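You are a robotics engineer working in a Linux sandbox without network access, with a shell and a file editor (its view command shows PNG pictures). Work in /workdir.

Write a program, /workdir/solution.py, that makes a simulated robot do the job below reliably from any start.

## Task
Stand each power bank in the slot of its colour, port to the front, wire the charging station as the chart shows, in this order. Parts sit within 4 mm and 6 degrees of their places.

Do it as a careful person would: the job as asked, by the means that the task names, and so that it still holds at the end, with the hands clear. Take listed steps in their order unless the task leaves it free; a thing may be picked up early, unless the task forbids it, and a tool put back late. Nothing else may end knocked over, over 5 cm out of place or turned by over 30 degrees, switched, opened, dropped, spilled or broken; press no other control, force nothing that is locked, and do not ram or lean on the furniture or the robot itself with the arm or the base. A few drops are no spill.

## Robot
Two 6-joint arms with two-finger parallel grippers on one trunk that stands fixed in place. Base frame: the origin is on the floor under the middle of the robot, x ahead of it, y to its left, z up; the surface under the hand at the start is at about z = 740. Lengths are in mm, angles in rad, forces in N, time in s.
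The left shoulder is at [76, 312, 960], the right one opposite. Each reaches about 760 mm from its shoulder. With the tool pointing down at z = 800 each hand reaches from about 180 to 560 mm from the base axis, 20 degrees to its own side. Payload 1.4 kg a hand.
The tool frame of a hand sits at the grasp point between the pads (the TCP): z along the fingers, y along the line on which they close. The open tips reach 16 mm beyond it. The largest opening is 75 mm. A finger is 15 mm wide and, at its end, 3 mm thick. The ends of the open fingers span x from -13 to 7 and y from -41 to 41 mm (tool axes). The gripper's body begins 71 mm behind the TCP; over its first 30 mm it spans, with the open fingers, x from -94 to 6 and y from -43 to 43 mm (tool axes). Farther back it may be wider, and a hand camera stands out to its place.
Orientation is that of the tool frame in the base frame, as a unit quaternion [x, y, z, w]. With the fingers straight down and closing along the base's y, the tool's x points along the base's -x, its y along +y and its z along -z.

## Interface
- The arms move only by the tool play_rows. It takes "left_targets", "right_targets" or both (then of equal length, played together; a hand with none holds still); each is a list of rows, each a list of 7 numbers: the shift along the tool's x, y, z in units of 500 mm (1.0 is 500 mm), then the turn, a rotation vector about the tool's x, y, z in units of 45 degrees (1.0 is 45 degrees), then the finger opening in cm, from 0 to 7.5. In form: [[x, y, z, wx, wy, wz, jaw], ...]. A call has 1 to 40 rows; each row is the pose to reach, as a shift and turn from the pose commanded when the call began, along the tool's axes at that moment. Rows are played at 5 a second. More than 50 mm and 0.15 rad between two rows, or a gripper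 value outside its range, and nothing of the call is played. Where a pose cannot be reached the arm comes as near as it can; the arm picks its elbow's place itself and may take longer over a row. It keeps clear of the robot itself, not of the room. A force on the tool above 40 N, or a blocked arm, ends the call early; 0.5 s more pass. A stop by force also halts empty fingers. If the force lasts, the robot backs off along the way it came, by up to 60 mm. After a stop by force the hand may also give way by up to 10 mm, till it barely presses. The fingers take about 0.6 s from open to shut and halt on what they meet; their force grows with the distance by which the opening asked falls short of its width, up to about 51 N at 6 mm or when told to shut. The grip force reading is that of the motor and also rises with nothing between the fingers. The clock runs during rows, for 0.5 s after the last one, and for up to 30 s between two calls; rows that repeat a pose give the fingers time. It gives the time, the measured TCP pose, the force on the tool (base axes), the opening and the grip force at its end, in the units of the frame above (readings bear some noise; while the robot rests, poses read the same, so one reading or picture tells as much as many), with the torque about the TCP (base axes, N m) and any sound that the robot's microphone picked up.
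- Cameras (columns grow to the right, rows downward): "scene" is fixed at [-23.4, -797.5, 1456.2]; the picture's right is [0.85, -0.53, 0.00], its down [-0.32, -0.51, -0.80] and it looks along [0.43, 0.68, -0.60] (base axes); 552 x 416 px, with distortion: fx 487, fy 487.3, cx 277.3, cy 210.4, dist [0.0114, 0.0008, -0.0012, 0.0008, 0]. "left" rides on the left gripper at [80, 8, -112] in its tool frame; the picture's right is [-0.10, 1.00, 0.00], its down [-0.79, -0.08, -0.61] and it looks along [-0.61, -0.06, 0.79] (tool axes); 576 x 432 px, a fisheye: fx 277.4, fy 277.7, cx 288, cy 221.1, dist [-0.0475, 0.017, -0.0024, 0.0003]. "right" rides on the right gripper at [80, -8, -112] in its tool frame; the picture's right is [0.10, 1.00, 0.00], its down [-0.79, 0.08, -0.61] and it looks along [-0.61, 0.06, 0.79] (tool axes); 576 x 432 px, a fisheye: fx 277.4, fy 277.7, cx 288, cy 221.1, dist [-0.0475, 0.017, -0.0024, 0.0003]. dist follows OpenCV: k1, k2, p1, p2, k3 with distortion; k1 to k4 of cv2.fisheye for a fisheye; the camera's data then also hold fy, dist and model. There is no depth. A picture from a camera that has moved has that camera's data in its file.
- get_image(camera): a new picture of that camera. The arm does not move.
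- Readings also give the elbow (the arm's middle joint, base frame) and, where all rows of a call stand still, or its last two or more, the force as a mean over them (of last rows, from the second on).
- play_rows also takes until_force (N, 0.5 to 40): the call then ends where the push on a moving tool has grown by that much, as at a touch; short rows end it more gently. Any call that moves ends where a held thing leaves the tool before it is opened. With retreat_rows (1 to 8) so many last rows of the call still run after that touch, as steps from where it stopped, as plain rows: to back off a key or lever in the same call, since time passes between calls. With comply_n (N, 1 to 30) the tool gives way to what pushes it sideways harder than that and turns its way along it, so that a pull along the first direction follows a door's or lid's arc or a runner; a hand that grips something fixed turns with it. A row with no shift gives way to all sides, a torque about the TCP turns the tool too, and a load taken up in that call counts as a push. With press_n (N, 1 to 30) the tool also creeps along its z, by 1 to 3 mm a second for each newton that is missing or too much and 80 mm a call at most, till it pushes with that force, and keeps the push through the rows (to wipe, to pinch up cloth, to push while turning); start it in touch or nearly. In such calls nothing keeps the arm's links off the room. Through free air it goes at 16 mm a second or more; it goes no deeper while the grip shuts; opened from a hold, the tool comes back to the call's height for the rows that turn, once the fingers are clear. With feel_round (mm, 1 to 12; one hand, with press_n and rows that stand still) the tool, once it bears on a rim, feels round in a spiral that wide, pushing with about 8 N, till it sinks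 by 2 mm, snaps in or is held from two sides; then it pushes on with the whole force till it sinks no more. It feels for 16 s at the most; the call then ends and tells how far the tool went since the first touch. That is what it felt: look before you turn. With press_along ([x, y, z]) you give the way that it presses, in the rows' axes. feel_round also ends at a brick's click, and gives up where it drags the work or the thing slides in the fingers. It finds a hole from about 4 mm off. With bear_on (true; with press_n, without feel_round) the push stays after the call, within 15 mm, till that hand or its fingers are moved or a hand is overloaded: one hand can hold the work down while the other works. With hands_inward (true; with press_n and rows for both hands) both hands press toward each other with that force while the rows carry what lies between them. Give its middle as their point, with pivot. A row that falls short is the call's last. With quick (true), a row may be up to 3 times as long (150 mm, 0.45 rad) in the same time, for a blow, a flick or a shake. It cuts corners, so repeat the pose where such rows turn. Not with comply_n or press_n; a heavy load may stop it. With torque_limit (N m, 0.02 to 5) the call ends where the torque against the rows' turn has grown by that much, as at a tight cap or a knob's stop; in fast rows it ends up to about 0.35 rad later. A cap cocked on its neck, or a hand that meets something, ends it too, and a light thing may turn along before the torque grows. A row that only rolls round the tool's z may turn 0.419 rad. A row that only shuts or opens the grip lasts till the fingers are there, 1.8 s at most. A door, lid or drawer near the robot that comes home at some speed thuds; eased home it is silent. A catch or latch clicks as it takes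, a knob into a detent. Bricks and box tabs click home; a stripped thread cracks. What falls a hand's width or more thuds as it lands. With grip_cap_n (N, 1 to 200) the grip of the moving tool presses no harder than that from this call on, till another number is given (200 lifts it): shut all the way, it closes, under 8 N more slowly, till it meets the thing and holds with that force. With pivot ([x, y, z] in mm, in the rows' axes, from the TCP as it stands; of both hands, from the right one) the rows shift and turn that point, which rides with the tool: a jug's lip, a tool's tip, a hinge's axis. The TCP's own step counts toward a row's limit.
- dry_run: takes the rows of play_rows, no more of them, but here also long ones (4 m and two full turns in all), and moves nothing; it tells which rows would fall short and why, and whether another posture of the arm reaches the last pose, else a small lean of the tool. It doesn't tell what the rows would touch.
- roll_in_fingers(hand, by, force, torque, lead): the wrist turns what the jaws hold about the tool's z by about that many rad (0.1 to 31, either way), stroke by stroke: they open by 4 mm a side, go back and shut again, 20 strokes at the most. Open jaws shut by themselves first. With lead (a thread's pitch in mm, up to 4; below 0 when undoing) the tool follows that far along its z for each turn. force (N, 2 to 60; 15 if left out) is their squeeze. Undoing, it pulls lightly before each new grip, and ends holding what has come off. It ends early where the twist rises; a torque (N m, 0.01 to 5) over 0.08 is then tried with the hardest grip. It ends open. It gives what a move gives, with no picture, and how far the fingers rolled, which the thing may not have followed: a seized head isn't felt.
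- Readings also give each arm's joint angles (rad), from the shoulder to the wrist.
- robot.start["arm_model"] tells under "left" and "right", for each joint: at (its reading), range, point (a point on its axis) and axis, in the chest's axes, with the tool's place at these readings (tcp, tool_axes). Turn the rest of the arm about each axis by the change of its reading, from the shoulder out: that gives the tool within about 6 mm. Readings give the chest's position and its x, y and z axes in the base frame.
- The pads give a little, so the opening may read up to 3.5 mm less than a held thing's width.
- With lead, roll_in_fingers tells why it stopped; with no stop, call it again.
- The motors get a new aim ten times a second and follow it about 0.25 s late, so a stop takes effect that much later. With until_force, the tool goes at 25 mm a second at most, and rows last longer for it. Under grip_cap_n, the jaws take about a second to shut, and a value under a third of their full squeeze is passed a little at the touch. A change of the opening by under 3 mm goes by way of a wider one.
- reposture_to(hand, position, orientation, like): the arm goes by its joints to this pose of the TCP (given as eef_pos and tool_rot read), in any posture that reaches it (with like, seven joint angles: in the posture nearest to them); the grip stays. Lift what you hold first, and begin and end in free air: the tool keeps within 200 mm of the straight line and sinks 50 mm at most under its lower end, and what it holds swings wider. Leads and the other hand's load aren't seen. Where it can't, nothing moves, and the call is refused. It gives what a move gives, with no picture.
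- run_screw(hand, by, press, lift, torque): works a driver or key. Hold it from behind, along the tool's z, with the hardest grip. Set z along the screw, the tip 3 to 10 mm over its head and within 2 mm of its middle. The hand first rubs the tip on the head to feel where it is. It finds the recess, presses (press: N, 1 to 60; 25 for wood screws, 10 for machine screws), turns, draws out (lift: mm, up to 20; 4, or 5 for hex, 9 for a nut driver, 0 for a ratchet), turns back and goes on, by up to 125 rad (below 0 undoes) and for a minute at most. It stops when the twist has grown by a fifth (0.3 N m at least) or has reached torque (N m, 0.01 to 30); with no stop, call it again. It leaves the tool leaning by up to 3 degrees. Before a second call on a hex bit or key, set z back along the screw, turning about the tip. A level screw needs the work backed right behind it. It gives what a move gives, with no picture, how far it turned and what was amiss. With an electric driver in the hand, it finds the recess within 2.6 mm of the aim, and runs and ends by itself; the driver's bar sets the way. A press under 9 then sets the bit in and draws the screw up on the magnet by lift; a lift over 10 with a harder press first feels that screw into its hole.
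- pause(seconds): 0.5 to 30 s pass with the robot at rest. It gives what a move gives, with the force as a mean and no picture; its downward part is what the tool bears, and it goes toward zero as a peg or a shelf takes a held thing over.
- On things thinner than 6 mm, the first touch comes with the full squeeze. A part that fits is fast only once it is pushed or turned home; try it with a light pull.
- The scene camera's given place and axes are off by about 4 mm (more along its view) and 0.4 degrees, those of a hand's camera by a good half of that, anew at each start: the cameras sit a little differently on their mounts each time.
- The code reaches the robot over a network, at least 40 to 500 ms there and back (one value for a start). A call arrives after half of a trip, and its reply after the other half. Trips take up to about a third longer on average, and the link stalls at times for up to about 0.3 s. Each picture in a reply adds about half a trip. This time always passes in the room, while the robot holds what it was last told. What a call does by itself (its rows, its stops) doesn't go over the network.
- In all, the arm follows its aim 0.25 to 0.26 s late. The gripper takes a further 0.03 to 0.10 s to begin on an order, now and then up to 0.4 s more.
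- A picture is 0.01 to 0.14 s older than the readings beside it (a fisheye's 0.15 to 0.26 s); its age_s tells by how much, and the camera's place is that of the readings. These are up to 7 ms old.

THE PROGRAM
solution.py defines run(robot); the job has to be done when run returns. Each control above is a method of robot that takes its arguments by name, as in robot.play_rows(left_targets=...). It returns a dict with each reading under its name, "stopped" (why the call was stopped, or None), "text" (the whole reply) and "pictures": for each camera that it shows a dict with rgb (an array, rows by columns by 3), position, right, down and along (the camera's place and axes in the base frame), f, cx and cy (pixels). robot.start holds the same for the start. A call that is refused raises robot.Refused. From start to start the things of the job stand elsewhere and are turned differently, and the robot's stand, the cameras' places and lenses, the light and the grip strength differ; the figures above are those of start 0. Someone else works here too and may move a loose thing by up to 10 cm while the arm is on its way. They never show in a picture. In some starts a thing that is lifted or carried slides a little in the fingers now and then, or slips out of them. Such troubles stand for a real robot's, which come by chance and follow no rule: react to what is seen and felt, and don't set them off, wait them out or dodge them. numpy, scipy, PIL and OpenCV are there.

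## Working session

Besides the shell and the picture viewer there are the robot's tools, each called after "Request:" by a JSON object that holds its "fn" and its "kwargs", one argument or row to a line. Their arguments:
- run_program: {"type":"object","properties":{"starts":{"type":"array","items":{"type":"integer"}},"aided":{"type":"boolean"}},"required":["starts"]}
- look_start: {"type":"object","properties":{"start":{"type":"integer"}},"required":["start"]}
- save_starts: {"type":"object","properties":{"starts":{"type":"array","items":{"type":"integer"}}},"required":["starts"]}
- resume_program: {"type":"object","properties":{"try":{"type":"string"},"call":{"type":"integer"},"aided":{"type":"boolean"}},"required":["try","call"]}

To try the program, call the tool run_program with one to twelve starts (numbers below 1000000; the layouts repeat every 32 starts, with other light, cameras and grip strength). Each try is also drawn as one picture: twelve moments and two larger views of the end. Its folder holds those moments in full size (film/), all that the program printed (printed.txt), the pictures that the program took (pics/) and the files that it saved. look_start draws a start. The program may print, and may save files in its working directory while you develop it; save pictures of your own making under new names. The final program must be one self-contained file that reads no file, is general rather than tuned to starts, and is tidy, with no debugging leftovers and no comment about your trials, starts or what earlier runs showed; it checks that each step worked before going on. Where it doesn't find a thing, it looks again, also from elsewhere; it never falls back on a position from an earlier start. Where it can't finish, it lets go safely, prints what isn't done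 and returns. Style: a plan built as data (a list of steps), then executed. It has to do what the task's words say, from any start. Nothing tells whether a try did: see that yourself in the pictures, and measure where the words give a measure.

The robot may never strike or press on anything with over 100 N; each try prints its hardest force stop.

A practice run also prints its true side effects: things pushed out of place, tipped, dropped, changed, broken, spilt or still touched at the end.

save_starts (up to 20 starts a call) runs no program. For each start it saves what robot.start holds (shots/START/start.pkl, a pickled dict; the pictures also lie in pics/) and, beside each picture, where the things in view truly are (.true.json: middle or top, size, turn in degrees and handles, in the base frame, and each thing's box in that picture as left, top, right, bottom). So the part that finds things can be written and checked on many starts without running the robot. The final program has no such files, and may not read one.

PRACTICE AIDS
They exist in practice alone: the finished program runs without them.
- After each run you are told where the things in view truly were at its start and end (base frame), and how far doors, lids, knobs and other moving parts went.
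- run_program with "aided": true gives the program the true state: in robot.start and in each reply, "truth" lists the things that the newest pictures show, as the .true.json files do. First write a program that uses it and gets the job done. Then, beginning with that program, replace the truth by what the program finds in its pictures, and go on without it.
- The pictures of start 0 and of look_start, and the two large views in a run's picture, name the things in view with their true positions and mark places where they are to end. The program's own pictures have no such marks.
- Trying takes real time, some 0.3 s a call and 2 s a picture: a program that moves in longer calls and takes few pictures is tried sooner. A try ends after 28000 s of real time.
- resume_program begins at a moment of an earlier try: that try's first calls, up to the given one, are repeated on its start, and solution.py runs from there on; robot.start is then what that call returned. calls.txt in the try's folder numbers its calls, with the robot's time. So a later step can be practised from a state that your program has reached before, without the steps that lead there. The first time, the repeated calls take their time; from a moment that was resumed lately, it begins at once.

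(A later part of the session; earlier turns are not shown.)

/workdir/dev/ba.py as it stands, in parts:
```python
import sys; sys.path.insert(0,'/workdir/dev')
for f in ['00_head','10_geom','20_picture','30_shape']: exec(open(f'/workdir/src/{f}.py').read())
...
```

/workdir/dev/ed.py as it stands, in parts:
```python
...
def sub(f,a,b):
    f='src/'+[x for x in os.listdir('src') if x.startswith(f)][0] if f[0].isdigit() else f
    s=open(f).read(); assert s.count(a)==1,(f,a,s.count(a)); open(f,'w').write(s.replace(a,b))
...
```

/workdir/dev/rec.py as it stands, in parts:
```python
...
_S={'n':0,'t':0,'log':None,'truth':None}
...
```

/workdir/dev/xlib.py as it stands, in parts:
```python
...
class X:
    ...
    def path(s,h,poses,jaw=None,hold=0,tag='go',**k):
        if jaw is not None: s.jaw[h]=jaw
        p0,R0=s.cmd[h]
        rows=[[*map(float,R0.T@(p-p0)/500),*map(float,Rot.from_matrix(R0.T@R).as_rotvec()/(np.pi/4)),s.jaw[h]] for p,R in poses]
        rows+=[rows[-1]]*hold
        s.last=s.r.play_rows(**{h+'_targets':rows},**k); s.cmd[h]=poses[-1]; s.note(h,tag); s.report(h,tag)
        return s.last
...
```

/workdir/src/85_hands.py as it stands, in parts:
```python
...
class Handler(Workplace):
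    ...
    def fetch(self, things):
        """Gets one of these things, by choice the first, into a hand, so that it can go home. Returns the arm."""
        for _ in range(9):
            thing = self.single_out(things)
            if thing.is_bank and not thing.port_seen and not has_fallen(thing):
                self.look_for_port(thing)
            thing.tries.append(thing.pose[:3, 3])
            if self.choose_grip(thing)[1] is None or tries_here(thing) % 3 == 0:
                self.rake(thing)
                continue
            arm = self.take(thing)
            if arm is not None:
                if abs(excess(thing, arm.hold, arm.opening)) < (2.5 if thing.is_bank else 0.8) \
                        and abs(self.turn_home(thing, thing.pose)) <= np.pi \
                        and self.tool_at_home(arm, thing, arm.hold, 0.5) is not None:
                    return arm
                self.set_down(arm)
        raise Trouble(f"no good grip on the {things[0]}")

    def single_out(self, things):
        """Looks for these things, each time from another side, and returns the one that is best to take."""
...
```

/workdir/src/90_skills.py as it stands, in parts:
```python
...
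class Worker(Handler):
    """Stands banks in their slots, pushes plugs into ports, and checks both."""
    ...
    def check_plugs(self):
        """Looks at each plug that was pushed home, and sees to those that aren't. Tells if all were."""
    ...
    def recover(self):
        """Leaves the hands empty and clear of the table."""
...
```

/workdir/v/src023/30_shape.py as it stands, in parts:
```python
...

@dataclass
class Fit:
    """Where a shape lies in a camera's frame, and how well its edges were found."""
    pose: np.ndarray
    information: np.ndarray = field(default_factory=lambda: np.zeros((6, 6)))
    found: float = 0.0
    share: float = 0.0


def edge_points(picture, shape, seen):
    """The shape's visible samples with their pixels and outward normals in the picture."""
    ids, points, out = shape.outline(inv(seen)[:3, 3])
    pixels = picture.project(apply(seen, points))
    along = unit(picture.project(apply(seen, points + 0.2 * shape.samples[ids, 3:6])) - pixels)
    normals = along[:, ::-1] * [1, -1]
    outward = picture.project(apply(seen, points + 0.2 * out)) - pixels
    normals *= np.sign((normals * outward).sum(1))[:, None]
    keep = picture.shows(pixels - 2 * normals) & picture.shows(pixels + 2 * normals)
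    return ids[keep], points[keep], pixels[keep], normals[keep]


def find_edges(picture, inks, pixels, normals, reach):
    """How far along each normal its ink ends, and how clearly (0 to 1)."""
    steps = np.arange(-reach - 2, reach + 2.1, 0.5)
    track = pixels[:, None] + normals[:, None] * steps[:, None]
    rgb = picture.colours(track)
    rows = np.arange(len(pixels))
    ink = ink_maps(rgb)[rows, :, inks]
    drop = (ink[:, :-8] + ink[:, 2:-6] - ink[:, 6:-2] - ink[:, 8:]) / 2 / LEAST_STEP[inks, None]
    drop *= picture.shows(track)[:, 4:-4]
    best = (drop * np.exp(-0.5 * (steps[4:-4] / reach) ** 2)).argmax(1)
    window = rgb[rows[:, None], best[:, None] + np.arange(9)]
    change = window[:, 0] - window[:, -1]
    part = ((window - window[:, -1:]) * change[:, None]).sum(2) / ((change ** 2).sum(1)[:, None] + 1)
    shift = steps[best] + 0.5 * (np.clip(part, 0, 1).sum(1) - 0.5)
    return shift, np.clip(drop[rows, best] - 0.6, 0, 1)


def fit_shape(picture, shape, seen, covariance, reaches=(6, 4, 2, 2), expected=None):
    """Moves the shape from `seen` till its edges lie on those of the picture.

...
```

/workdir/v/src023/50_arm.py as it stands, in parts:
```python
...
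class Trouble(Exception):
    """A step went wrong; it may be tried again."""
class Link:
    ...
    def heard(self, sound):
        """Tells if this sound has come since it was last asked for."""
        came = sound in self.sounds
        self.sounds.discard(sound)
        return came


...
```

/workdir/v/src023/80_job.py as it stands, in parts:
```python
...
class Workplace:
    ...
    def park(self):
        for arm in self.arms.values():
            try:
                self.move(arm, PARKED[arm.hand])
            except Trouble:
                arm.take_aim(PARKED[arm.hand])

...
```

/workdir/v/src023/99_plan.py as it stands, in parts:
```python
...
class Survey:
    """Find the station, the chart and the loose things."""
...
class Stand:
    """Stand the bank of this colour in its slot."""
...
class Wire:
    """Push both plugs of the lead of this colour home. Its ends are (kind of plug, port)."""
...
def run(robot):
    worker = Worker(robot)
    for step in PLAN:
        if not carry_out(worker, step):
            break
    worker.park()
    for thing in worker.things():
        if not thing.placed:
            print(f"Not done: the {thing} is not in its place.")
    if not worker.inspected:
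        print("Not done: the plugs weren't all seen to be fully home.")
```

```bash
cd /workdir && cat dev/rec.py
```

```text
# ======== DEV recorder
import pickle as _pk, time as _tm, traceback as _tb, os as _os
np.set_printoptions(precision=2,suppress=True,linewidth=200)
_S={'n':0,'t':0,'log':None,'truth':None}
def log(*a):
    if _S['log']: print(f"{_S['n']:4d} {_S['t']:5.0f}",*a,file=_S['log'],flush=True)
class _Rec:
    def __init__(s,robot):
        s._r=robot; s.start=robot.start; s.Refused=robot.Refused; s.n=0; s.f=open('rec.pkl','wb'); s._w(('start',{},robot.start))
    def _w(s,x):
        n,k,r=x
        if isinstance(r,dict) and r.get('pictures'):
            r=dict(r); r['pictures']={c:{**p,'rgb':cv2.imencode('.png',np.asarray(p['rgb']))[1]} for c,p in r['pictures'].items()}
        _pk.dump((n,k,r),s.f); s.f.flush()
    def __getattr__(s,name):
        def call(**k):
            s.n+=1; _S['n']=s.n
            try: r=getattr(s._r,name)(**k)
            except s.Refused as e:
                s._w((name,k,'refused: '+str(e))); log('REFUSED',name,e); raise
            s._w((name,k,r)); _note(name,r)
            return r
        return call
def _note(name,r):
    _S['t']=r.get('time',_S['t'])
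    if name=='get_image': _S['truth']=r.get('truth')
    if r.get('stopped'): log('STOPPED',r['stopped'])
    if r.get('heard'): log('HEARD',r['heard'])
    if name!='dry_run':
        for l in r.get('text','').split('\n'):
            if 'short' in l: log('SHORT',l[:250])
def show(T): return 'None' if T is None else f'{T[:3,3].round(1)} h{heading(T)/DEG:.1f} p{-np.arcsin(np.clip(T[2,0],-1,1))/DEG:.1f} r{np.arctan2(T[2,1],T[2,2])/DEG:.1f}'
def showtool(T): return f'{apply(T,FINGERTIP).round(1)} yaw{np.arctan2(-T[0,1],T[1,1])/DEG:.0f} lean{np.arctan2(-T[2,0],-T[2,2])*-1/DEG:.0f} roll{np.arcsin(T[2,1])/DEG:.0f}'
def tru(t):
    T=[x for x in _S['truth'] or [] if ('bank' if t.is_bank else 'plug') in x['name']]
    if not T or t.pose is None: return ''
    x=min(T,key=lambda x:np.linalg.norm(x['centre']-t.pose[:3,3]))
    if np.linalg.norm(x['centre']-t.pose[:3,3])>45: return '| no truth'
    return f"| true {x['name'][:5]} {x['centre']} h{(x['yaw']+270)%360-180:.0f} tilt{x['tilt']} z{x['foot_top_z']}"
def _wrap(cls,name,before=None,after=None):
    f=getattr(cls,name,None)
    if f is None: return
    def g(s,*a,**k):
        try:
            if before: before(s,*a,**k)
        except Exception as e: log('LOGERR',name,repr(e))
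        try: r=f(s,*a,**k)
        except Trouble as e:
            if not getattr(e,'said',0): log('TROUBLE in',name,':',e); e.said=1
            raise
        try:
            if after: after(s,r,*a,**k)
        except Exception as e: log('LOGERR',name,repr(e))
        return r
    setattr(cls,name,g)
_D=np.array([1,1,1,1/DEG,1/DEG,1/DEG])
def _fit(s,r,*a,**k): _S['fit']=r
def _lf(): return f"fit {_S['fit'].share:.2f}/{_S['fit'].found:.0f}"
_fs=fit_shape
def fit_shape(*a,**k):
    r=_fs(*a,**k); _S['fit']=r; return r
_wrap(Worker,'__init__',after=lambda s,r,*a:_S.update(w=s))
_wrap(Arm,'stroke',after=lambda s,r,*a:s.held and not s.held.is_bank and _S.update(raw=_S['w'].tip_place(s).round(1)))
def _look(s,v,arm):
    _pk.dump((_S['n'],dict(camera=v.camera,tool=arm.tool,W=s.station,opening=arm.opening,hold=arm.hold if arm.held else None,held=arm.held and (arm.held.kind,arm.held.ink,arm.held.port),hand=arm.hand,clear=np.packbits(v.picture.clear),st=v.station is not None)),_S['views']); _S['views'].flush()
_wrap(Worker,'look',after=_look)
def L(s,T): return show(inv(s.station)@T) if T is not None else 'None'
_wrap(Worker,'survey',after=lambda s,r:[log('station',show(s.station),'chart',show(s.chart))]+[log('  ',t,L(s,t.pose),round(t.range) if t.pose is not None else '',t.port_seen or '') for t in s.things()])
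_wrap(Worker,'sight_station',after=lambda s,r,arm,v:_S.update(st=r))
_wrap(Worker,'stand',lambda s,b:log('=== stand',b)); _wrap(Worker,'connect',lambda s,p:log('=== connect',p[0],p[0].port))
_wrap(Worker,'look_from',after=lambda s,r,poses,p,*a,**k:log('look',s.local(p).round()[:2],s.active.hand if r else 'NO VIEW','st',_S.get('st')))
_wrap(Worker,'look_for_port',after=lambda s,r,b:log('look_for_port',b.port_seen,L(s,b.pose),tru(b)))
_wrap(Worker,'find',after=lambda s,r,*a,**k:[log('found',t,L(s,t.pose),round(t.range),'turn',round(s.turn_home(t,t.pose)/DEG),tru(t)) for t in r])
_wrap(Worker,'see_again',after=lambda s,r,v,t:log('see_again',r,L(s,t.pose),_lf(),'st',_S.get('st'),tru(t)))
_wrap(Worker,'close_on',lambda s,arm,t,g:log('close_on',arm.hand,t,showtool(upright(t)[0]@g.tool),'open',round(g.opening),'cost',round(g.cost,1)),lambda s,r,arm,t,*a:log('NO GRIP') if not r else log('holding',arm.opening,'hold',show(inv(pose(FINGERTIP,tool_axes(0,0)))@arm.hold)))
_wrap(Arm,'stroke',after=lambda s,r,goal,way,*a:log('  stroke miss',(apply(s.tool,FINGERTIP)-apply(goal,FINGERTIP)).round(1),'F',s.reading('contact_force')))
_wrap(Arm,'rub',after=lambda s,r,goal,*a:log('  rub miss',(apply(s.tool,FINGERTIP)-apply(goal,FINGERTIP)).round(1),'F',s.reading('contact_force')))
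_wrap(Arm,'grip',after=lambda s,r,jaw,*a:jaw==0 and log('  shut',s.opening))
_wrap(Worker,'see_held',lambda s,arm,v:_S.update(hold=arm.hold),lambda s,r,arm,v:log('see_held',r,_lf(),'change',(offset(_S['hold'],arm.hold)*_D).round(1),'open',arm.opening,'st',_S.get('st')))
_wrap(Worker,'resting_place',after=lambda s,r,arm:log('rest',arm.held,L(s,r@arm.hold),showtool(r)))
_wrap(Worker,'way_to_rake',after=lambda s,r,p:log('rake',p,r[0].hand,showtool(pose(axes=r[1])),'hook',r[2],'step',r[3].round()))
_wrap(Worker,'lay',lambda s,arm,tool,side:log('lay',side))
_wrap(Worker,'lose',lambda s,t,p:log('lose',t,s.local(p).round()[:2]))
_wrap(Worker,'release',lambda s,arm,*a:log('release',arm.held,L(s,arm.tool@arm.hold)))
_wrap(Worker,'see_port',after=lambda s,r,v,b:log('see_port',b,r,np.array(spot_port(v,b.ink,s.slot(b)) or ()),'st',_S.get('st'),tru(b)))
_wrap(Worker,'see_gap',after=lambda s,r,v,p:log('see_gap',p.port,r and round(r,1),'st',_S.get('st')))
_wrap(Worker,'drive_home',lambda s,arm:log('  TOUCH',arm.held.kind,arm.held.port,_S.get('raw'),s.tip_place(arm)[2].round(1)),lambda s,r,arm:log('  AFTER',r,s.tip_place(arm)))
for _n in('take','fetch','push_in','move','rake','set_down'): _wrap(Worker,_n)
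_wrap(Worker,'press_home',lambda s,p:log('press_home',p))
_wrap(Worker,'recover',lambda s:log('recover'))
_run=run
def run(robot):
    t=_tm.process_time(); _S['log']=open('log.txt','w'); _S['views']=open('views.pkl','wb')
    try: _run(_Rec(robot))
    except Exception: print(_tb.format_exc()[-700:]); log(_tb.format_exc())
    log('cpu',round(_tm.process_time()-t))
def restore(robot,cls=None):
    d=_pk.load(open('/workdir/v/snap.pkl','rb')); robot.start={**d['last'],**robot.start}; w=Worker(robot); T=w.things()
    w.bearings.state,w.bearings.covariance=d['b']; w.station_known=w.surveyed=True; w.active=w.arms.get(d['active']); w.bare=d['bare']; w.chart=d['chart']; w.tangled=d['tangled']; w.last_places={T[i]:p for i,p in d['last_places'].items()}
    for t,x in zip(T,d['things']): t.__dict__.update(x)
    for h,x in d['arms'].items(): w.arms[h].__dict__.update(x); w.arms[h].held=None if x['held'] is None else T[x['held']]
    return w
def sound(r): return [l for l in r['text'].split('\n') if not l.startswith(('left_','right_','chest','time','left joints','right joints'))]
```

```bash
cd /workdir && for d in runs/02[1-4]*; do echo $d $(tail -1 $d/log.txt) $(grep HEARD $d/log.txt | sed 's/.*HEARD//' | sort | uniq -c | tr '\n' ';'); done; grep -h -B6 -A3 "pop" runs/02[2-4]*/log.txt | cut -c1-170 | head -120
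```

```text
runs/021_start1 198 479 cpu 28
runs/021_start10 196 478 cpu 34
runs/021_start3 196 438 cpu 29
runs/021_start5 216 538 cpu 41
runs/021_start6 189 466 cpu 33
runs/021_start9 217 500 cpu 46
runs/022_start36 331 802 cpu 23 10 snap;
runs/022_start37 517 1200 cpu 41 1 pop; 11 snap;
runs/022_start4 352 834 cpu 24 10 snap;
runs/022_start51 355 846 cpu 23 10 snap;
runs/022_start55 557 1307 cpu 36 10 snap;
runs/022_start60 318 760 cpu 24 10 snap;
runs/023_start19 439 1196 cpu 32 10 snap;
runs/023_start37 333 767 cpu 27 10 snap;
runs/023_start4 313 745 cpu 25 10 snap;
runs/023_start51 893 2094 cpu 79 1 pop; 3 snap;
runs/023_start55 330 758 cpu 24 10 snap;
runs/023_start7 297 777 cpu 22 10 snap;
runs/024_start19 1108 3632 cpu 114 3 pop; 3 snap;
 366   824 found yellow small plug [-74.5  -5.1   5. ] h85.2 p0.0 r-0.0 300 turn -85 | true small [385.0, -40.0, 744.0] h83 tilt90 z[740.0, 749.0]
 368   828 see_again True [-74.4   0.3   5.4] h84.3 p0.0 r-0.0 fit 0.83/37 st True | true small [385.0, -40.0, 744.0] h83 tilt90 z[740.0, 749.0]
 368   828 close_on right yellow small plug [390.  -54.3 743.6] yaw82 lean-33 roll-0 open 27 cost 0.0
 369   831   stroke miss [0.6 0.7 0.3] F [-3.6, -3.0, 4.3]
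 370   833   shut 11.8
 371   835 holding 11.8 hold [-0.4  0.   0.8] h-0.0 p33.2 r-0.0
 372   840 HEARD pop
 373   840 see_held False fit 0.38/6 change [0. 0. 0. 0. 0. 0.] open 11.8 st True
 376   847   stroke miss [-6.1 -3.  -5.2] F [-5.0, -0.4, 0.4]
 376   847   TOUCH small dock [-6.  -3.3 -5.9] -7.8
--
 510  1163 see_again True [-116.9  209.6    2.5] h-151.5 p-0.0 r-0.0 fit 0.35/18 st True | true small [386.0, 167.0, 747.0] h-148 tilt90 z[740.0, 755.0]
 510  1163 close_on left green small plug [377.4 157.8 743.3] yaw25 lean-33 roll0 open 27 cost 1.5
 511  1166   stroke miss [-0.5 -0.6  2.8] F [-3.4, -0.1, 8.4]
 512  1168   shut 13.9
 513  1170 holding 13.9 hold [-1.5  0.  -0.7] h-180.0 p-33.0 r0.0
 513  1170 rest green small plug [-126.   -36.     4.5] h135.0 p-0.0 r-0.0 [355.2 -88.1 747.9] yaw-48 lean-33 roll0
 514  1175 HEARD pop
 515  1177 release green small plug [-124.8  -35.4    4.8] h135.0 p0.0 r-0.2
 521  1192 look [-125.  -35.] right st True
 523  1195 look [-125.  -35.] right st True
--
 244  1258   stroke miss [-1.2 -1.3 -0.6] F [1.7, -0.8, 8.4]
 244  1258 TROUBLE in stand : the red bank doesn't go into its slot
 244  1258 recover
 245  1260   shut 21.6
 246  1263 rest red bank [-82. 206.  28.] h-0.0 p0.0 r0.0 [411.6 152.3 774.5] yaw-3 lean-16 roll0
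 248  1267 see_held True fit 0.77/37 change [ 2.8  0.  -0.2 -0.  -1.2 -0. ] open 21.6 st True
 249  1270 HEARD pop
 249  1270 release red bank [-78.7 207.2  30.1] h0.3 p-0.7 r0.1
 252  1276 === stand red bank
 254  1278 look [-79. 207.] left st True
--
 596  2202 close_on left red small plug [458.  194.8 751.5] yaw-2 lean-45 roll-0 open 31 cost 3.6
 597  2207   stroke miss [-3.4 -0.1 -2.4] F [-7.5, 1.0, 7.3]
 598  2208   shut 11.9
 599  2210 holding 11.9 hold [1.2 0.  2.7] h180.0 p-45.1 r-0.0
 599  2210 rest red small plug [-38.  360.    4.5] h90.0 p-0.0 r0.0 [463.1 303.5 745.9] yaw-93 lean-45 roll-0
 599  2210 lose red large plug [-27. 263.]
 600  2217 HEARD pop
 601  2220 release red small plug [-40.3 359.3   7.6] h89.9 p0.4 r0.6
 606  2230 look [-27. 263.] left st True
 606  2230 found red large plug [-64.5 199.4   0.3] h-24.7 p0.0 r0.0 284 turn 25 | true large [444.0, 162.0, 744.0] h-24 tilt90 z[740.0, 749.0]
--
 746  2607 close_on left green small plug [440.8 295.4 747.4] yaw43 lean-33 roll0 open 23 cost 0.0
 747  2611   stroke miss [-3.1 -1.2  0.7] F [-1.8, -1.4, 7.8]
 748  2612   shut 7.9
 749  2615 holding 7.9 hold [3.6 0.  0.2] h0.0 p32.9 r90.0
 749  2615 rest green small plug [-126.   514.    20.7] h72.4 p31.8 r25.7 [383.3 459.3 765.3] yaw117 lean22 roll-50
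 749  2615 lose green large plug [-64. 277.]
 750  2622 HEARD pop
 751  2624 release green small plug [-126.5  514.5   18.6] h72.6 p32.2 r25.9
 754  2630 TROUBLE in fetch : no good grip on the green small plug
 754  2630 recover
```

```bash
cd /workdir && python3 - <<'E'
import sys,re
sys.path.insert(0,'/workdir/dev')
from ed import *
s=open('src/99_plan.py').read()
a=s.index('@dataclass\nclass Inspect'); b=s.index('    worker.park()')
s=s[:a]+'''@dataclass
class Inspect:
    """See that all plugs are still fully home; push back those that aren't, and note those that are gone."""

    def is_done(self, worker):
        return worker.inspected

    def do(self, worker):
        worker.inspected = worker.check_plugs()
        if not worker.inspected:
            raise Trouble("not all plugs were home")


# A lead's first end is that for the farther port, so that the other trails to the side of its own.
PLAN = [Survey(),
        Stand("blue"),
        Stand("red"),
        Stand("green"),
        Wire("red", [("large", "hub 1"), ("small", "red bank")]),
        Wire("green", [("small", "green bank"), ("large", "hub 2")]),
        Wire("blue", [("large", "hub 3"), ("small", "blue bank")]),
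        Wire("yellow", [("large", "hub DOCK"), ("small", "dock")]),
        Wire("dark", [("round", "hub IN"), ("round", "supply")]),
        Inspect()]
TRIES = 8


def carry_out(worker, plan):
    """Always works at the first step that isn't done, till all are or one has gone wrong too often."""
    troubles = [0] * len(plan)
    while max(troubles) < TRIES:
        number = next((i for i, step in enumerate(plan) if not step.is_done(worker)), None)
        if number is None:
            return
        try:
            if worker.link.heard("pop"):
                troubles[number] += 1
                worker.check_plugs()
            else:
                plan[number].do(worker)
        except Trouble as trouble:
            print(f"Trouble: {trouble}.")
            troubles[number] += 1
            worker.recover()


def run(robot):
    worker = Worker(robot)
    carry_out(worker, PLAN)
'''+s[b:]
open('src/99_plan.py','w').write(s)
sub('85','''        for _ in range(9):
            thing = self.single_out(things)
''','''        for _ in range(9):
            if "pop" in self.link.sounds:
                raise Trouble("a plug was pulled out")
            thing = self.single_out(things)
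''')
s=open('dev/rec.py').read()
s=s.replace("            s.n+=1; _S['n']=s.n\n","            s.n+=1; _S['n']=s.n\n            if s.n>_S.get('cap',640): raise RuntimeError('dev cap')\n")
open('dev/rec.py','w').write(s)
E
./build.sh dev && awk 'length>120' src/*.py; cat src/20_picture.py src/30_shape.py | head -5; rm -rf v/src025; cp -r src v/src025
```

```text
# ---------------------------------------------------------------- pictures

INKS = ["red", "green", "blue", "yellow", "dark", "pale", "metal"]
LEAST_STEP = np.array([0.06, 0.04, 0.05, 0.07, 0.07, 0.03, 0.06])   # of an edge, for each ink
```

Request:
{"fn": "run_program", "kwargs": {
  "starts": [171,140,206,111,241,274,308,341,374,408,441,474],
  "aided": true
}}

```text
start 171: the program ran to its end; ended at 854 s after 361 calls; force stops 1, the hardest at 40 N; side effects: none; picture: runs/025_start171/film.png
truly, at the start (base frame, mm): power bank middle [461.0, 466.0, 768.0], turned 108.0 degrees; power bank middle [526.0, 575.0, 768.0], turned 133.0 degrees; power bank middle [477.0, 348.0, 768.0], turned -91.0 degrees; red lead middle [362.0, 504.0, 742.0]; large plug middle [334.0, 408.0, 744.0], turned 175.0 degrees; small plug middle [374.0, 406.0, 744.0], turned 175.0 degrees; green lead middle [287.0, -295.0, 742.0]; large plug middle [350.0, -218.0, 744.0], turned -28.0 degrees; small plug middle [314.0, -200.0, 744.0], turned -28.0 degrees; blue lead middle [564.0, 475.0, 742.0]; large plug middle [575.0, 376.0, 744.0], turned -162.0 degrees; small plug middle [613.0, 390.0, 744.0], turned -162.0 degrees; yellow lead middle [453.0, -379.0, 742.0]; large plug middle [493.0, -289.0, 744.0], turned -13.0 degrees; small plug middle [454.0, -281.0, 744.0], turned -13.0 degrees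; black lead middle [614.0, -413.0, 742.0]
truly, at the end (base frame, mm): power bank middle [511.0, 308.0, 774.0], turned -89.0 degrees; power bank middle [511.0, 260.0, 774.0], turned -89.0 degrees; power bank middle [511.0, 212.0, 774.0], turned -90.0 degrees; red lead middle [361.0, 221.0, 756.0]; large plug middle [447.0, 136.0, 772.0], turned -90.0 degrees; small plug middle [447.0, 308.0, 774.0], turned -89.0 degrees; green lead middle [361.0, 173.0, 755.0]; large plug middle [447.0, 98.0, 772.0], turned -90.0 degrees; small plug middle [446.0, 259.0, 774.0], turned -89.0 degrees; blue lead middle [358.0, 131.0, 755.0]; large plug middle [447.0, 60.0, 772.0], turned -90.0 degrees; small plug middle [446.0, 211.0, 773.0], turned -89.0 degrees; yellow lead middle [416.0, -55.0, 753.0]; large plug middle [447.0, 22.0, 772.0], turned -90.0 degrees; small plug middle [446.0, -105.0, 772.0], turned -90.0 degrees; black lead middle [364.0, -105.0, 754.0]
Trouble: the red bank doesn't go into its slot.
Trouble: stopped in row 1 (right hand): the force on the tool passed its limit at 40 N (the readings are from after the stop); the commanded pose is now the measured one.

start 140: the program ran to its end; ended at 681 s after 288 calls; force stops 0; side effects: none; picture: runs/025_start140/film.png
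truly, at the start (base frame, mm): power bank middle [500.0, 345.0, 768.0], turned -79.0 degrees; power bank middle [474.0, 412.0, 768.0], turned -84.0 degrees; power bank middle [474.0, 290.0, 768.0], turned -82.0 degrees; red lead middle [331.0, 251.0, 742.0]; large plug middle [279.0, 166.0, 744.0], turned 160.0 degrees; small plug middle [317.0, 153.0, 744.0], turned 160.0 degrees; green lead middle [396.0, -353.0, 742.0]; large plug middle [410.0, -254.0, 744.0], turned 3.0 degrees; small plug middle [370.0, -258.0, 744.0], turned 3.0 degrees; blue lead middle [621.0, 361.0, 742.0]; large plug middle [642.0, 263.0, 744.0], turned -156.0 degrees; small plug middle [678.0, 281.0, 744.0], turned -156.0 degrees; yellow lead middle [473.0, -423.0, 743.0]; large plug middle [437.0, -330.0, 744.0], turned 33.0 degrees; small plug middle [403.0, -353.0, 745.0], turned 34.0 degrees; black lead middle [715.0, -426.0, 742.0]
truly, at the end (base frame, mm): power bank middle [511.0, 208.0, 774.0], turned -89.0 degrees; power bank middle [509.0, 160.0, 774.0], turned -90.0 degrees; power bank middle [510.0, 112.0, 774.0], turned -89.0 degrees; red lead middle [361.0, 120.0, 757.0]; large plug middle [447.0, 36.0, 772.0], turned -90.0 degrees; small plug middle [446.0, 207.0, 774.0], turned -89.0 degrees; green lead middle [360.0, 76.0, 755.0]; large plug middle [447.0, -2.0, 772.0], turned -90.0 degrees; small plug middle [445.0, 160.0, 774.0], turned -89.0 degrees; blue lead middle [377.0, -1.0, 763.0]; large plug middle [447.0, -40.0, 772.0], turned -90.0 degrees; small plug middle [446.0, 111.0, 774.0], turned -89.0 degrees; yellow lead middle [377.0, -118.0, 757.0]; large plug middle [447.0, -78.0, 772.0], turned -90.0 degrees; small plug middle [446.0, -205.0, 772.0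], turned -90.0 degrees; black lead middle [363.0, -206.0, 755.0]

start 206: the program ran to its end; ended at 781 s after 331 calls; force stops 0; side effects: none; picture: runs/025_start206/film.png
truly, at the start (base frame, mm): power bank middle [477.0, 391.0, 768.0], turned -102.0 degrees; power bank middle [485.0, 483.0, 768.0], turned 159.0 degrees; power bank middle [495.0, 321.0, 768.0], turned -102.0 degrees; red lead middle [311.0, 409.0, 742.0]; large plug middle [290.0, 312.0, 744.0], turned 179.0 degrees; small plug middle [330.0, 313.0, 744.0], turned 179.0 degrees; green lead middle [373.0, -304.0, 742.0]; large plug middle [337.0, -211.0, 744.0], turned 32.0 degrees; small plug middle [304.0, -233.0, 744.0], turned 32.0 degrees; blue lead middle [602.0, 404.0, 742.0]; large plug middle [637.0, 310.0, 744.0], turned -148.0 degrees; small plug middle [670.0, 333.0, 744.0], turned -148.0 degrees; yellow lead middle [454.0, -345.0, 742.0]; large plug middle [432.0, -248.0, 744.0], turned 24.0 degrees; small plug middle [396.0, -265.0, 744.0], turned 24.0 degrees; black lead middle [666.0, -452.0, 742.0]
truly, at the end (base frame, mm): power bank middle [510.0, 258.0, 774.0], turned -89.0 degrees; power bank middle [510.0, 211.0, 774.0], turned -90.0 degrees; power bank middle [509.0, 161.0, 774.0], turned -90.0 degrees; red lead middle [361.0, 170.0, 757.0]; large plug middle [447.0, 86.0, 772.0], turned -90.0 degrees; small plug middle [446.0, 257.0, 774.0], turned -89.0 degrees; green lead middle [359.0, 131.0, 758.0]; large plug middle [447.0, 48.0, 772.0], turned -90.0 degrees; small plug middle [446.0, 210.0, 774.0], turned -90.0 degrees; blue lead middle [358.0, 82.0, 756.0]; large plug middle [447.0, 10.0, 772.0], turned -90.0 degrees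; small plug middle [445.0, 161.0, 774.0], turned -90.0 degrees; yellow lead middle [415.0, -104.0, 753.0]; large plug middle [447.0, -28.0, 772.0], turned -90.0 degrees; small plug middle [446.0, -155.0, 772.0], turned -90.0 degrees; black lead middle [377.0, -163.0, 752.0]
Trouble: the yellow small plug has slid in the fingers.

start 111: the program ran to its end; ended at 772 s after 300 calls; force stops 1, the hardest at 40 N; side effects: none; picture: runs/025_start111/film.png
truly, at the start (base frame, mm): power bank middle [514.0, 355.0, 768.0], turned -88.0 degrees; power bank middle [468.0, 440.0, 768.0], turned 40.0 degrees; power bank middle [496.0, 281.0, 768.0], turned -93.0 degrees; red lead middle [309.0, 310.0, 742.0]; large plug middle [310.0, 211.0, 744.0], turned -168.0 degrees; small plug middle [349.0, 220.0, 744.0], turned -168.0 degrees; green lead middle [305.0, -415.0, 742.0]; large plug middle [367.0, -337.0, 744.0], turned -27.0 degrees; small plug middle [330.0, -320.0, 744.0], turned -27.0 degrees; blue lead middle [678.0, 334.0, 742.0]; large plug middle [639.0, 242.0, 744.0], turned 169.0 degrees; small plug middle [679.0, 236.0, 744.0], turned 169.0 degrees; yellow lead middle [462.0, -514.0, 742.0]; large plug middle [484.0, -418.0, 744.0], turned -2.0 degrees; small plug middle [444.0, -418.0, 744.0], turned -2.0 degrees; black lead middle [638.0, -476.0, 742.0]
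truly, at the end (base frame, mm): power bank middle [511.0, 208.0, 774.0], turned -89.0 degrees; power bank middle [509.0, 159.0, 774.0], turned -90.0 degrees; power bank middle [510.0, 111.0, 774.0], turned -90.0 degrees; red lead middle [361.0, 119.0, 757.0]; large plug middle [447.0, 36.0, 772.0], turned -90.0 degrees; small plug middle [446.0, 207.0, 774.0], turned -89.0 degrees; green lead middle [359.0, 80.0, 757.0]; large plug middle [447.0, -2.0, 772.0], turned -90.0 degrees; small plug middle [445.0, 159.0, 774.0], turned -90.0 degrees; blue lead middle [358.0, 32.0, 755.0]; large plug middle [447.0, -40.0, 772.0], turned -90.0 degrees; small plug middle [446.0, 111.0, 774.0], turned -90.0 degrees; yellow lead middle [415.0, -150.0, 753.0]; large plug middle [447.0, -78.0, 772.0], turned -90.0 degrees; small plug middle [446.0, -205.0, 772.0], turned -90.0 degrees; black lead middle [364.0, -205.0, 753.0]
Trouble: stopped in row 1 (left hand): the force on the tool passed its limit at 40 N (the readings are from after the stop); the commanded pose is now the measured one.

start 241: the program ran to its end; ended at 628 s after 278 calls; force stops 0; side effects: none; picture: runs/025_start241/film.png
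truly, at the start (base frame, mm): power bank middle [495.0, 428.0, 768.0], turned -91.0 degrees; power bank middle [455.0, 516.0, 768.0], turned -49.0 degrees; power bank middle [498.0, 367.0, 768.0], turned -98.0 degrees; red lead middle [368.0, 406.0, 742.0]; large plug middle [341.0, 311.0, 744.0], turned 176.0 degrees; small plug middle [381.0, 309.0, 744.0], turned 176.0 degrees; green lead middle [284.0, -305.0, 742.0]; large plug middle [355.0, -236.0, 744.0], turned -35.0 degrees; small plug middle [322.0, -215.0, 744.0], turned -35.0 degrees; blue lead middle [591.0, 507.0, 742.0]; large plug middle [597.0, 408.0, 744.0], turned -165.0 degrees; small plug middle [635.0, 419.0, 744.0], turned -165.0 degrees; yellow lead middle [476.0, -349.0, 742.0]; large plug middle [450.0, -253.0, 744.0], turned 27.0 degrees; small plug middle [415.0, -272.0, 744.0], turned 27.0 degrees; black lead middle [621.0, -406.0, 742.0]
truly, at the end (base frame, mm): power bank middle [511.0, 308.0, 774.0], turned -89.0 degrees; power bank middle [511.0, 261.0, 774.0], turned -90.0 degrees; power bank middle [511.0, 212.0, 774.0], turned -89.0 degrees; red lead middle [361.0, 220.0, 756.0]; large plug middle [447.0, 136.0, 772.0], turned -90.0 degrees; small plug middle [446.0, 307.0, 774.0], turned -89.0 degrees; green lead middle [360.0, 181.0, 758.0]; large plug middle [447.0, 98.0, 772.0], turned -90.0 degrees; small plug middle [446.0, 261.0, 774.0], turned -90.0 degrees; blue lead middle [359.0, 131.0, 755.0]; large plug middle [447.0, 60.0, 772.0], turned -90.0 degrees; small plug middle [447.0, 211.0, 774.0], turned -89.0 degrees; yellow lead middle [416.0, -55.0, 753.0]; large plug middle [447.0, 22.0, 772.0], turned -90.0 degrees; small plug middle [446.0, -105.0, 772.0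], turned -90.0 degrees; black lead middle [364.0, -105.0, 754.0]

start 274: the program ran to its end; ended at 871 s after 363 calls; force stops 0; side effects: none; picture: runs/025_start274/film.png
truly, at the start (base frame, mm): power bank middle [515.0, 395.0, 768.0], turned -92.0 degrees; power bank middle [537.0, 447.0, 768.0], turned -86.0 degrees; power bank middle [548.0, 332.0, 768.0], turned -82.0 degrees; red lead middle [416.0, 360.0, 742.0]; large plug middle [429.0, 262.0, 744.0], turned -161.0 degrees; small plug middle [466.0, 276.0, 744.0], turned -161.0 degrees; green lead middle [486.0, -304.0, 744.0]; large plug middle [487.0, -207.0, 744.0], turned 6.0 degrees; small plug middle [447.0, -212.0, 744.0], turned 6.0 degrees; blue lead middle [681.0, 370.0, 742.0]; large plug middle [644.0, 277.0, 744.0], turned 170.0 degrees; small plug middle [684.0, 272.0, 744.0], turned 170.0 degrees; yellow lead middle [511.0, -371.0, 742.0]; large plug middle [486.0, -274.0, 744.0], turned 26.0 degrees; small plug middle [451.0, -293.0, 744.0], turned 26.0 degrees; black lead middle [730.0, -396.0, 742.0]
truly, at the end (base frame, mm): power bank middle [561.0, 258.0, 774.0], turned -90.0 degrees; power bank middle [561.0, 210.0, 774.0], turned -90.0 degrees; power bank middle [560.0, 162.0, 774.0], turned -89.0 degrees; red lead middle [411.0, 170.0, 757.0]; large plug middle [497.0, 86.0, 772.0], turned -90.0 degrees; green lead middle [410.0, 125.0, 757.0]; large plug middle [497.0, 48.0, 772.0], turned -90.0 degrees; small plug middle [496.0, 210.0, 774.0], turned -90.0 degrees; blue lead middle [409.0, 80.0, 755.0]; large plug middle [497.0, 10.0, 772.0], turned -90.0 degrees; small plug middle [496.0, 162.0, 774.0], turned -89.0 degrees;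 yellow lead middle [466.0, -106.0, 754.0]; large plug middle [497.0, -28.0, 773.0], turned -89.0 degrees; small plug middle [496.0, -155.0, 772.0], turned -90.0 degrees; black lead middle [428.0, -164.0, 752.0]; round plug middle [497.0, -66.0, 771.0], turned -90.0 degrees
Trouble: stopped in row 9 (left hand): the held thing left the tool; the commanded pose is now the measured one.
Trouble: out of the left arm's reach.

start 308: the program ran to its end; ended at 692 s after 300 calls; force stops 0; side effects: none; picture: runs/025_start308/film.png
truly, at the start (base frame, mm): power bank middle [471.0, 500.0, 768.0], turned -74.0 degrees; power bank middle [515.0, 597.0, 768.0], turned -25.0 degrees; power bank middle [382.0, 336.0, 768.0], turned -88.0 degrees; red lead middle [312.0, 522.0, 742.0]; large plug middle [336.0, 425.0, 744.0], turned -154.0 degrees; small plug middle [372.0, 444.0, 744.0], turned -154.0 degrees; green lead middle [344.0, -366.0, 743.0]; large plug middle [383.0, -274.0, 744.0], turned -11.0 degrees; small plug middle [343.0, -267.0, 745.0], turned -12.0 degrees; blue lead middle [536.0, 520.0, 742.0]; large plug middle [523.0, 418.0, 744.0], turned -161.0 degrees; small plug middle [560.0, 432.0, 744.0], turned -161.0 degrees; yellow lead middle [337.0, -285.0, 742.0]; large plug middle [401.0, -209.0, 744.0], turned -28.0 degrees; small plug middle [366.0, -191.0, 744.0], turned -28.0 degrees; black lead middle [722.0, -302.0, 742.0]
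truly, at the end (base frame, mm): power bank middle [511.0, 358.0, 774.0], turned -89.0 degrees; power bank middle [511.0, 310.0, 774.0], turned -89.0 degrees; power bank middle [511.0, 262.0, 774.0], turned -89.0 degrees; red lead middle [361.0, 269.0, 756.0]; large plug middle [447.0, 186.0, 772.0], turned -90.0 degrees; small plug middle [447.0, 357.0, 774.0], turned -89.0 degrees; green lead middle [360.0, 226.0, 757.0]; large plug middle [447.0, 148.0, 772.0], turned -90.0 degrees; small plug middle [446.0, 309.0, 774.0], turned -89.0 degrees; blue lead middle [360.0, 192.0, 754.0]; large plug middle [447.0, 110.0, 772.0], turned -90.0 degrees; small plug middle [447.0, 261.0, 773.0], turned -89.0 degrees; yellow lead middle [416.0, -6.0, 753.0]; large plug middle [447.0, 72.0, 772.0], turned -90.0 degrees; small plug middle [446.0, -55.0, 772.0], turned -90.0 degrees; black lead middle [364.0, -55.0, 754.0]

start 341: the program ran to its end; ended at 830 s after 319 calls; force stops 0; side effects: none; picture: runs/025_start341/film.png
truly, at the start (base frame, mm): power bank middle [483.0, 490.0, 768.0], turned -89.0 degrees; power bank middle [454.0, 573.0, 768.0], turned 119.0 degrees; power bank middle [479.0, 426.0, 768.0], turned -112.0 degrees; red lead middle [273.0, 392.0, 742.0]; large plug middle [261.0, 293.0, 744.0], turned -175.0 degrees; small plug middle [301.0, 298.0, 744.0], turned -175.0 degrees; green lead middle [414.0, -261.0, 742.0]; large plug middle [378.0, -169.0, 744.0], turned 33.0 degrees; small plug middle [345.0, -192.0, 744.0], turned 33.0 degrees; blue lead middle [673.0, 502.0, 742.0]; large plug middle [654.0, 404.0, 744.0], turned -179.0 degrees; small plug middle [694.0, 405.0, 744.0], turned -179.0 degrees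; yellow lead middle [519.0, -349.0, 742.0]; large plug middle [498.0, -252.0, 744.0], turned 24.0 degrees; small plug middle [461.0, -269.0, 744.0], turned 24.0 degrees; black lead middle [645.0, -316.0, 742.0]
truly, at the end (base frame, mm): power bank middle [511.0, 358.0, 774.0], turned -89.0 degrees; power bank middle [511.0, 310.0, 774.0], turned -89.0 degrees; power bank middle [511.0, 262.0, 774.0], turned -90.0 degrees; red lead middle [361.0, 269.0, 757.0]; large plug middle [447.0, 186.0, 772.0], turned -90.0 degrees; small plug middle [446.0, 357.0, 774.0], turned -89.0 degrees; green lead middle [361.0, 234.0, 756.0]; large plug middle [447.0, 148.0, 772.0], turned -90.0 degrees; small plug middle [447.0, 309.0, 774.0], turned -89.0 degrees; blue lead middle [359.0, 184.0, 755.0]; large plug middle [447.0, 110.0, 772.0], turned -90.0 degrees; small plug middle [447.0, 261.0, 774.0], turned -89.0 degrees; yellow lead middle [416.0, -5.0, 753.0]; large plug middle [447.0, 72.0, 772.0], turned -90.0 degrees; small plug middle [446.0, -55.0, 772.0], turned -90.0 degrees; black lead middle [364.0, -55.0, 753.0]

start 374: the program ran to its end; ended at 829 s after 339 calls; force stops 0; side effects: none; picture: runs/025_start374/film.png
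truly, at the start (base frame, mm): power bank middle [495.0, 287.0, 768.0], turned -90.0 degrees; power bank middle [517.0, 397.0, 768.0], turned 120.0 degrees; power bank middle [472.0, 225.0, 768.0], turned -101.0 degrees; red lead middle [357.0, 184.0, 742.0]; large plug middle [335.0, 87.0, 744.0], turned 179.0 degrees; small plug middle [375.0, 87.0, 744.0], turned 179.0 degrees; green lead middle [394.0, -438.0, 742.0]; large plug middle [392.0, -338.0, 744.0], turned 13.0 degrees; small plug middle [353.0, -348.0, 744.0], turned 13.0 degrees; blue lead middle [682.0, 325.0, 742.0]; large plug middle [662.0, 227.0, 744.0], turned 180.0 degrees; small plug middle [702.0, 228.0, 744.0], turned 180.0 degrees; yellow lead middle [443.0, -542.0, 742.0]; large plug middle [500.0, -461.0, 744.0], turned -23.0 degrees; small plug middle [463.0, -446.0, 744.0], turned -23.0 degrees; black lead middle [531.0, -553.0, 742.0]
truly, at the end (base frame, mm): power bank middle [511.0, 158.0, 774.0], turned -89.0 degrees; power bank middle [510.0, 110.0, 774.0], turned -90.0 degrees; power bank middle [510.0, 61.0, 774.0], turned -90.0 degrees; red lead middle [361.0, 69.0, 757.0]; large plug middle [447.0, -14.0, 772.0], turned -90.0 degrees; small plug middle [446.0, 157.0, 774.0], turned -89.0 degrees; green lead middle [359.0, 31.0, 757.0]; large plug middle [447.0, -52.0, 772.0], turned -90.0 degrees; small plug middle [446.0, 110.0, 774.0], turned -90.0 degrees; blue lead middle [358.0, -18.0, 755.0]; large plug middle [447.0, -90.0, 772.0], turned -90.0 degrees; small plug middle [446.0, 61.0, 774.0], turned -90.0 degrees; yellow lead middle [415.0, -202.0, 753.0]; large plug middle [447.0, -128.0, 772.0], turned -90.0 degrees; small plug middle [446.0, -255.0, 772.0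], turned -90.0 degrees; black lead middle [364.0, -255.0, 753.0]
Trouble: the red bank doesn't go into its slot.

start 408: the program ran to its end; ended at 857 s after 369 calls; force stops 0; side effects: none; picture: runs/025_start408/film.png
truly, at the start (base frame, mm): power bank middle [522.0, 335.0, 768.0], turned -90.0 degrees; power bank middle [522.0, 413.0, 768.0], turned -71.0 degrees; power bank middle [550.0, 271.0, 768.0], turned -58.0 degrees; red lead middle [293.0, 271.0, 742.0]; large plug middle [328.0, 178.0, 744.0], turned -148.0 degrees; small plug middle [361.0, 200.0, 744.0], turned -148.0 degrees; green lead middle [331.0, -414.0, 742.0]; large plug middle [371.0, -322.0, 744.0], turned -12.0 degrees; small plug middle [331.0, -315.0, 744.0], turned -12.0 degrees; blue lead middle [672.0, 386.0, 742.0]; large plug middle [681.0, 287.0, 744.0], turned -163.0 degrees; small plug middle [719.0, 299.0, 744.0], turned -163.0 degrees; yellow lead middle [466.0, -487.0, 743.0]; large plug middle [459.0, -389.0, 744.0], turned 14.0 degrees; small plug middle [434.0, -396.0, 744.0], turned 8.0 degrees; black lead middle [516.0, -462.0, 742.0]
truly, at the end (base frame, mm): power bank middle [561.0, 207.0, 774.0], turned -90.0 degrees; power bank middle [561.0, 160.0, 774.0], turned -90.0 degrees; power bank middle [560.0, 111.0, 774.0], turned -90.0 degrees; red lead middle [411.0, 120.0, 757.0]; large plug middle [497.0, 36.0, 772.0], turned -90.0 degrees; small plug middle [497.0, 207.0, 774.0], turned -90.0 degrees; green lead middle [410.0, 81.0, 758.0]; large plug middle [497.0, -2.0, 772.0], turned -90.0 degrees; small plug middle [497.0, 160.0, 774.0], turned -90.0 degrees; blue lead middle [408.0, 32.0, 756.0]; large plug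 middle [497.0, -40.0, 772.0], turned -90.0 degrees; small plug middle [495.0, 111.0, 774.0], turned -90.0 degrees; yellow lead middle [417.0, -142.0, 756.0]; large plug middle [497.0, -78.0, 772.0], turned -90.0 degrees; small plug middle [496.0, -205.0, 772.0], turned -90.0 degrees; black lead middle [414.0, -205.0, 755.0]
Trouble: stopped in row 20 (left hand): the held thing left the tool; the commanded pose is now the measured one.

start 441: the program ran to its end; ended at 824 s after 341 calls; force stops 0; side effects: none; picture: runs/025_start441/film.png
truly, at the start (base frame, mm): power bank middle [561.0, 353.0, 768.0], turned -90.0 degrees; power bank middle [535.0, 426.0, 768.0], turned 45.0 degrees; power bank middle [519.0, 290.0, 768.0], turned -92.0 degrees; red lead middle [315.0, 276.0, 742.0]; large plug middle [348.0, 182.0, 744.0], turned -149.0 degrees; small plug middle [381.0, 204.0, 744.0], turned -149.0 degrees; green lead middle [429.0, -401.0, 742.0]; large plug middle [473.0, -312.0, 744.0], turned -15.0 degrees; small plug middle [434.0, -303.0, 744.0], turned -15.0 degrees; blue lead middle [640.0, 327.0, 742.0]; large plug middle [650.0, 225.0, 744.0], turned -155.0 degrees; small plug middle [686.0, 243.0, 744.0], turned -155.0 degrees; yellow lead middle [551.0, -470.0, 742.0]; large plug middle [566.0, -371.0, 744.0], turned 3.0 degrees; small plug middle [526.0, -375.0, 744.0], turned 3.0 degrees; black lead middle [685.0, -498.0, 742.0]
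truly, at the end (base frame, mm): power bank middle [560.0, 208.0, 774.0], turned -89.0 degrees; power bank middle [560.0, 160.0, 774.0], turned -90.0 degrees; power bank middle [561.0, 112.0, 774.0], turned -90.0 degrees; red lead middle [411.0, 120.0, 757.0]; large plug middle [497.0, 36.0, 772.0], turned -90.0 degrees; small plug middle [496.0, 207.0, 774.0], turned -89.0 degrees; green lead middle [409.0, 81.0, 757.0]; large plug middle [497.0, -2.0, 772.0], turned -90.0 degrees; small plug middle [496.0, 160.0, 774.0], turned -90.0 degrees; blue lead middle [409.0, 37.0, 755.0]; large plug middle [497.0, -40.0, 772.0], turned -90.0 degrees; small plug middle [497.0, 113.0, 774.0], turned -90.0 degrees; yellow lead middle [465.0, -151.0, 752.0]; large plug middle [497.0, -78.0, 772.0], turned -90.0 degrees; small plug middle [496.0, -205.0, 772.0], turned -90.0 degrees; black lead middle [429.0, -214.0, 752.0]

start 474: the program ran to its end; ended at 743 s after 318 calls; force stops 1, the hardest at 40 N; side effects: none; picture: runs/025_start474/film.png
truly, at the start (base frame, mm): power bank middle [482.0, 347.0, 768.0], turned -85.0 degrees; power bank middle [502.0, 490.0, 768.0], turned -30.0 degrees; power bank middle [375.0, 174.0, 768.0], turned -62.0 degrees; red lead middle [399.0, 379.0, 742.0]; large plug middle [404.0, 283.0, 744.0], turned -174.0 degrees; small plug middle [444.0, 289.0, 744.0], turned -174.0 degrees; green lead middle [441.0, -471.0, 742.0]; large plug middle [403.0, -379.0, 744.0], turned 34.0 degrees; small plug middle [370.0, -402.0, 744.0], turned 34.0 degrees; blue lead middle [642.0, 367.0, 742.0]; large plug middle [587.0, 283.0, 744.0], turned 158.0 degrees; small plug middle [625.0, 270.0, 744.0], turned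 158.0 degrees; yellow lead middle [364.0, -344.0, 745.0]; large plug middle [397.0, -263.0, 744.0], turned -8.0 degrees; small plug middle [357.0, -258.0, 744.0], turned -8.0 degrees; black lead middle [606.0, -458.0, 742.0]
truly, at the end (base frame, mm): power bank middle [511.0, 208.0, 774.0], turned -89.0 degrees; power bank middle [510.0, 160.0, 774.0], turned -90.0 degrees; power bank middle [510.0, 112.0, 774.0], turned -90.0 degrees; red lead middle [362.0, 115.0, 757.0]; large plug middle [447.0, 36.0, 772.0], turned -90.0 degrees; small plug middle [446.0, 207.0, 774.0], turned -89.0 degrees; green lead middle [359.0, 80.0, 758.0]; large plug middle [447.0, -2.0, 772.0], turned -90.0 degrees; small plug middle [446.0, 160.0, 774.0], turned -90.0 degrees; blue lead middle [358.0, 32.0, 756.0]; large plug middle [447.0, -40.0, 773.0], turned -90.0 degrees; small plug middle [446.0, 112.0, 774.0], turned -90.0 degrees; yellow lead middle [420.0, -163.0, 763.0]; large plug middle [447.0, -78.0, 772.0], turned -90.0 degrees; small plug middle [446.0, -205.0, 772.0], turned -90.0 degrees; black lead middle [364.0, -204.0, 753.0]
Trouble: stopped in row 1 (right hand): the force on the tool passed its limit at 40 N (the readings are from after the stop); the commanded pose is now the measured one.
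```

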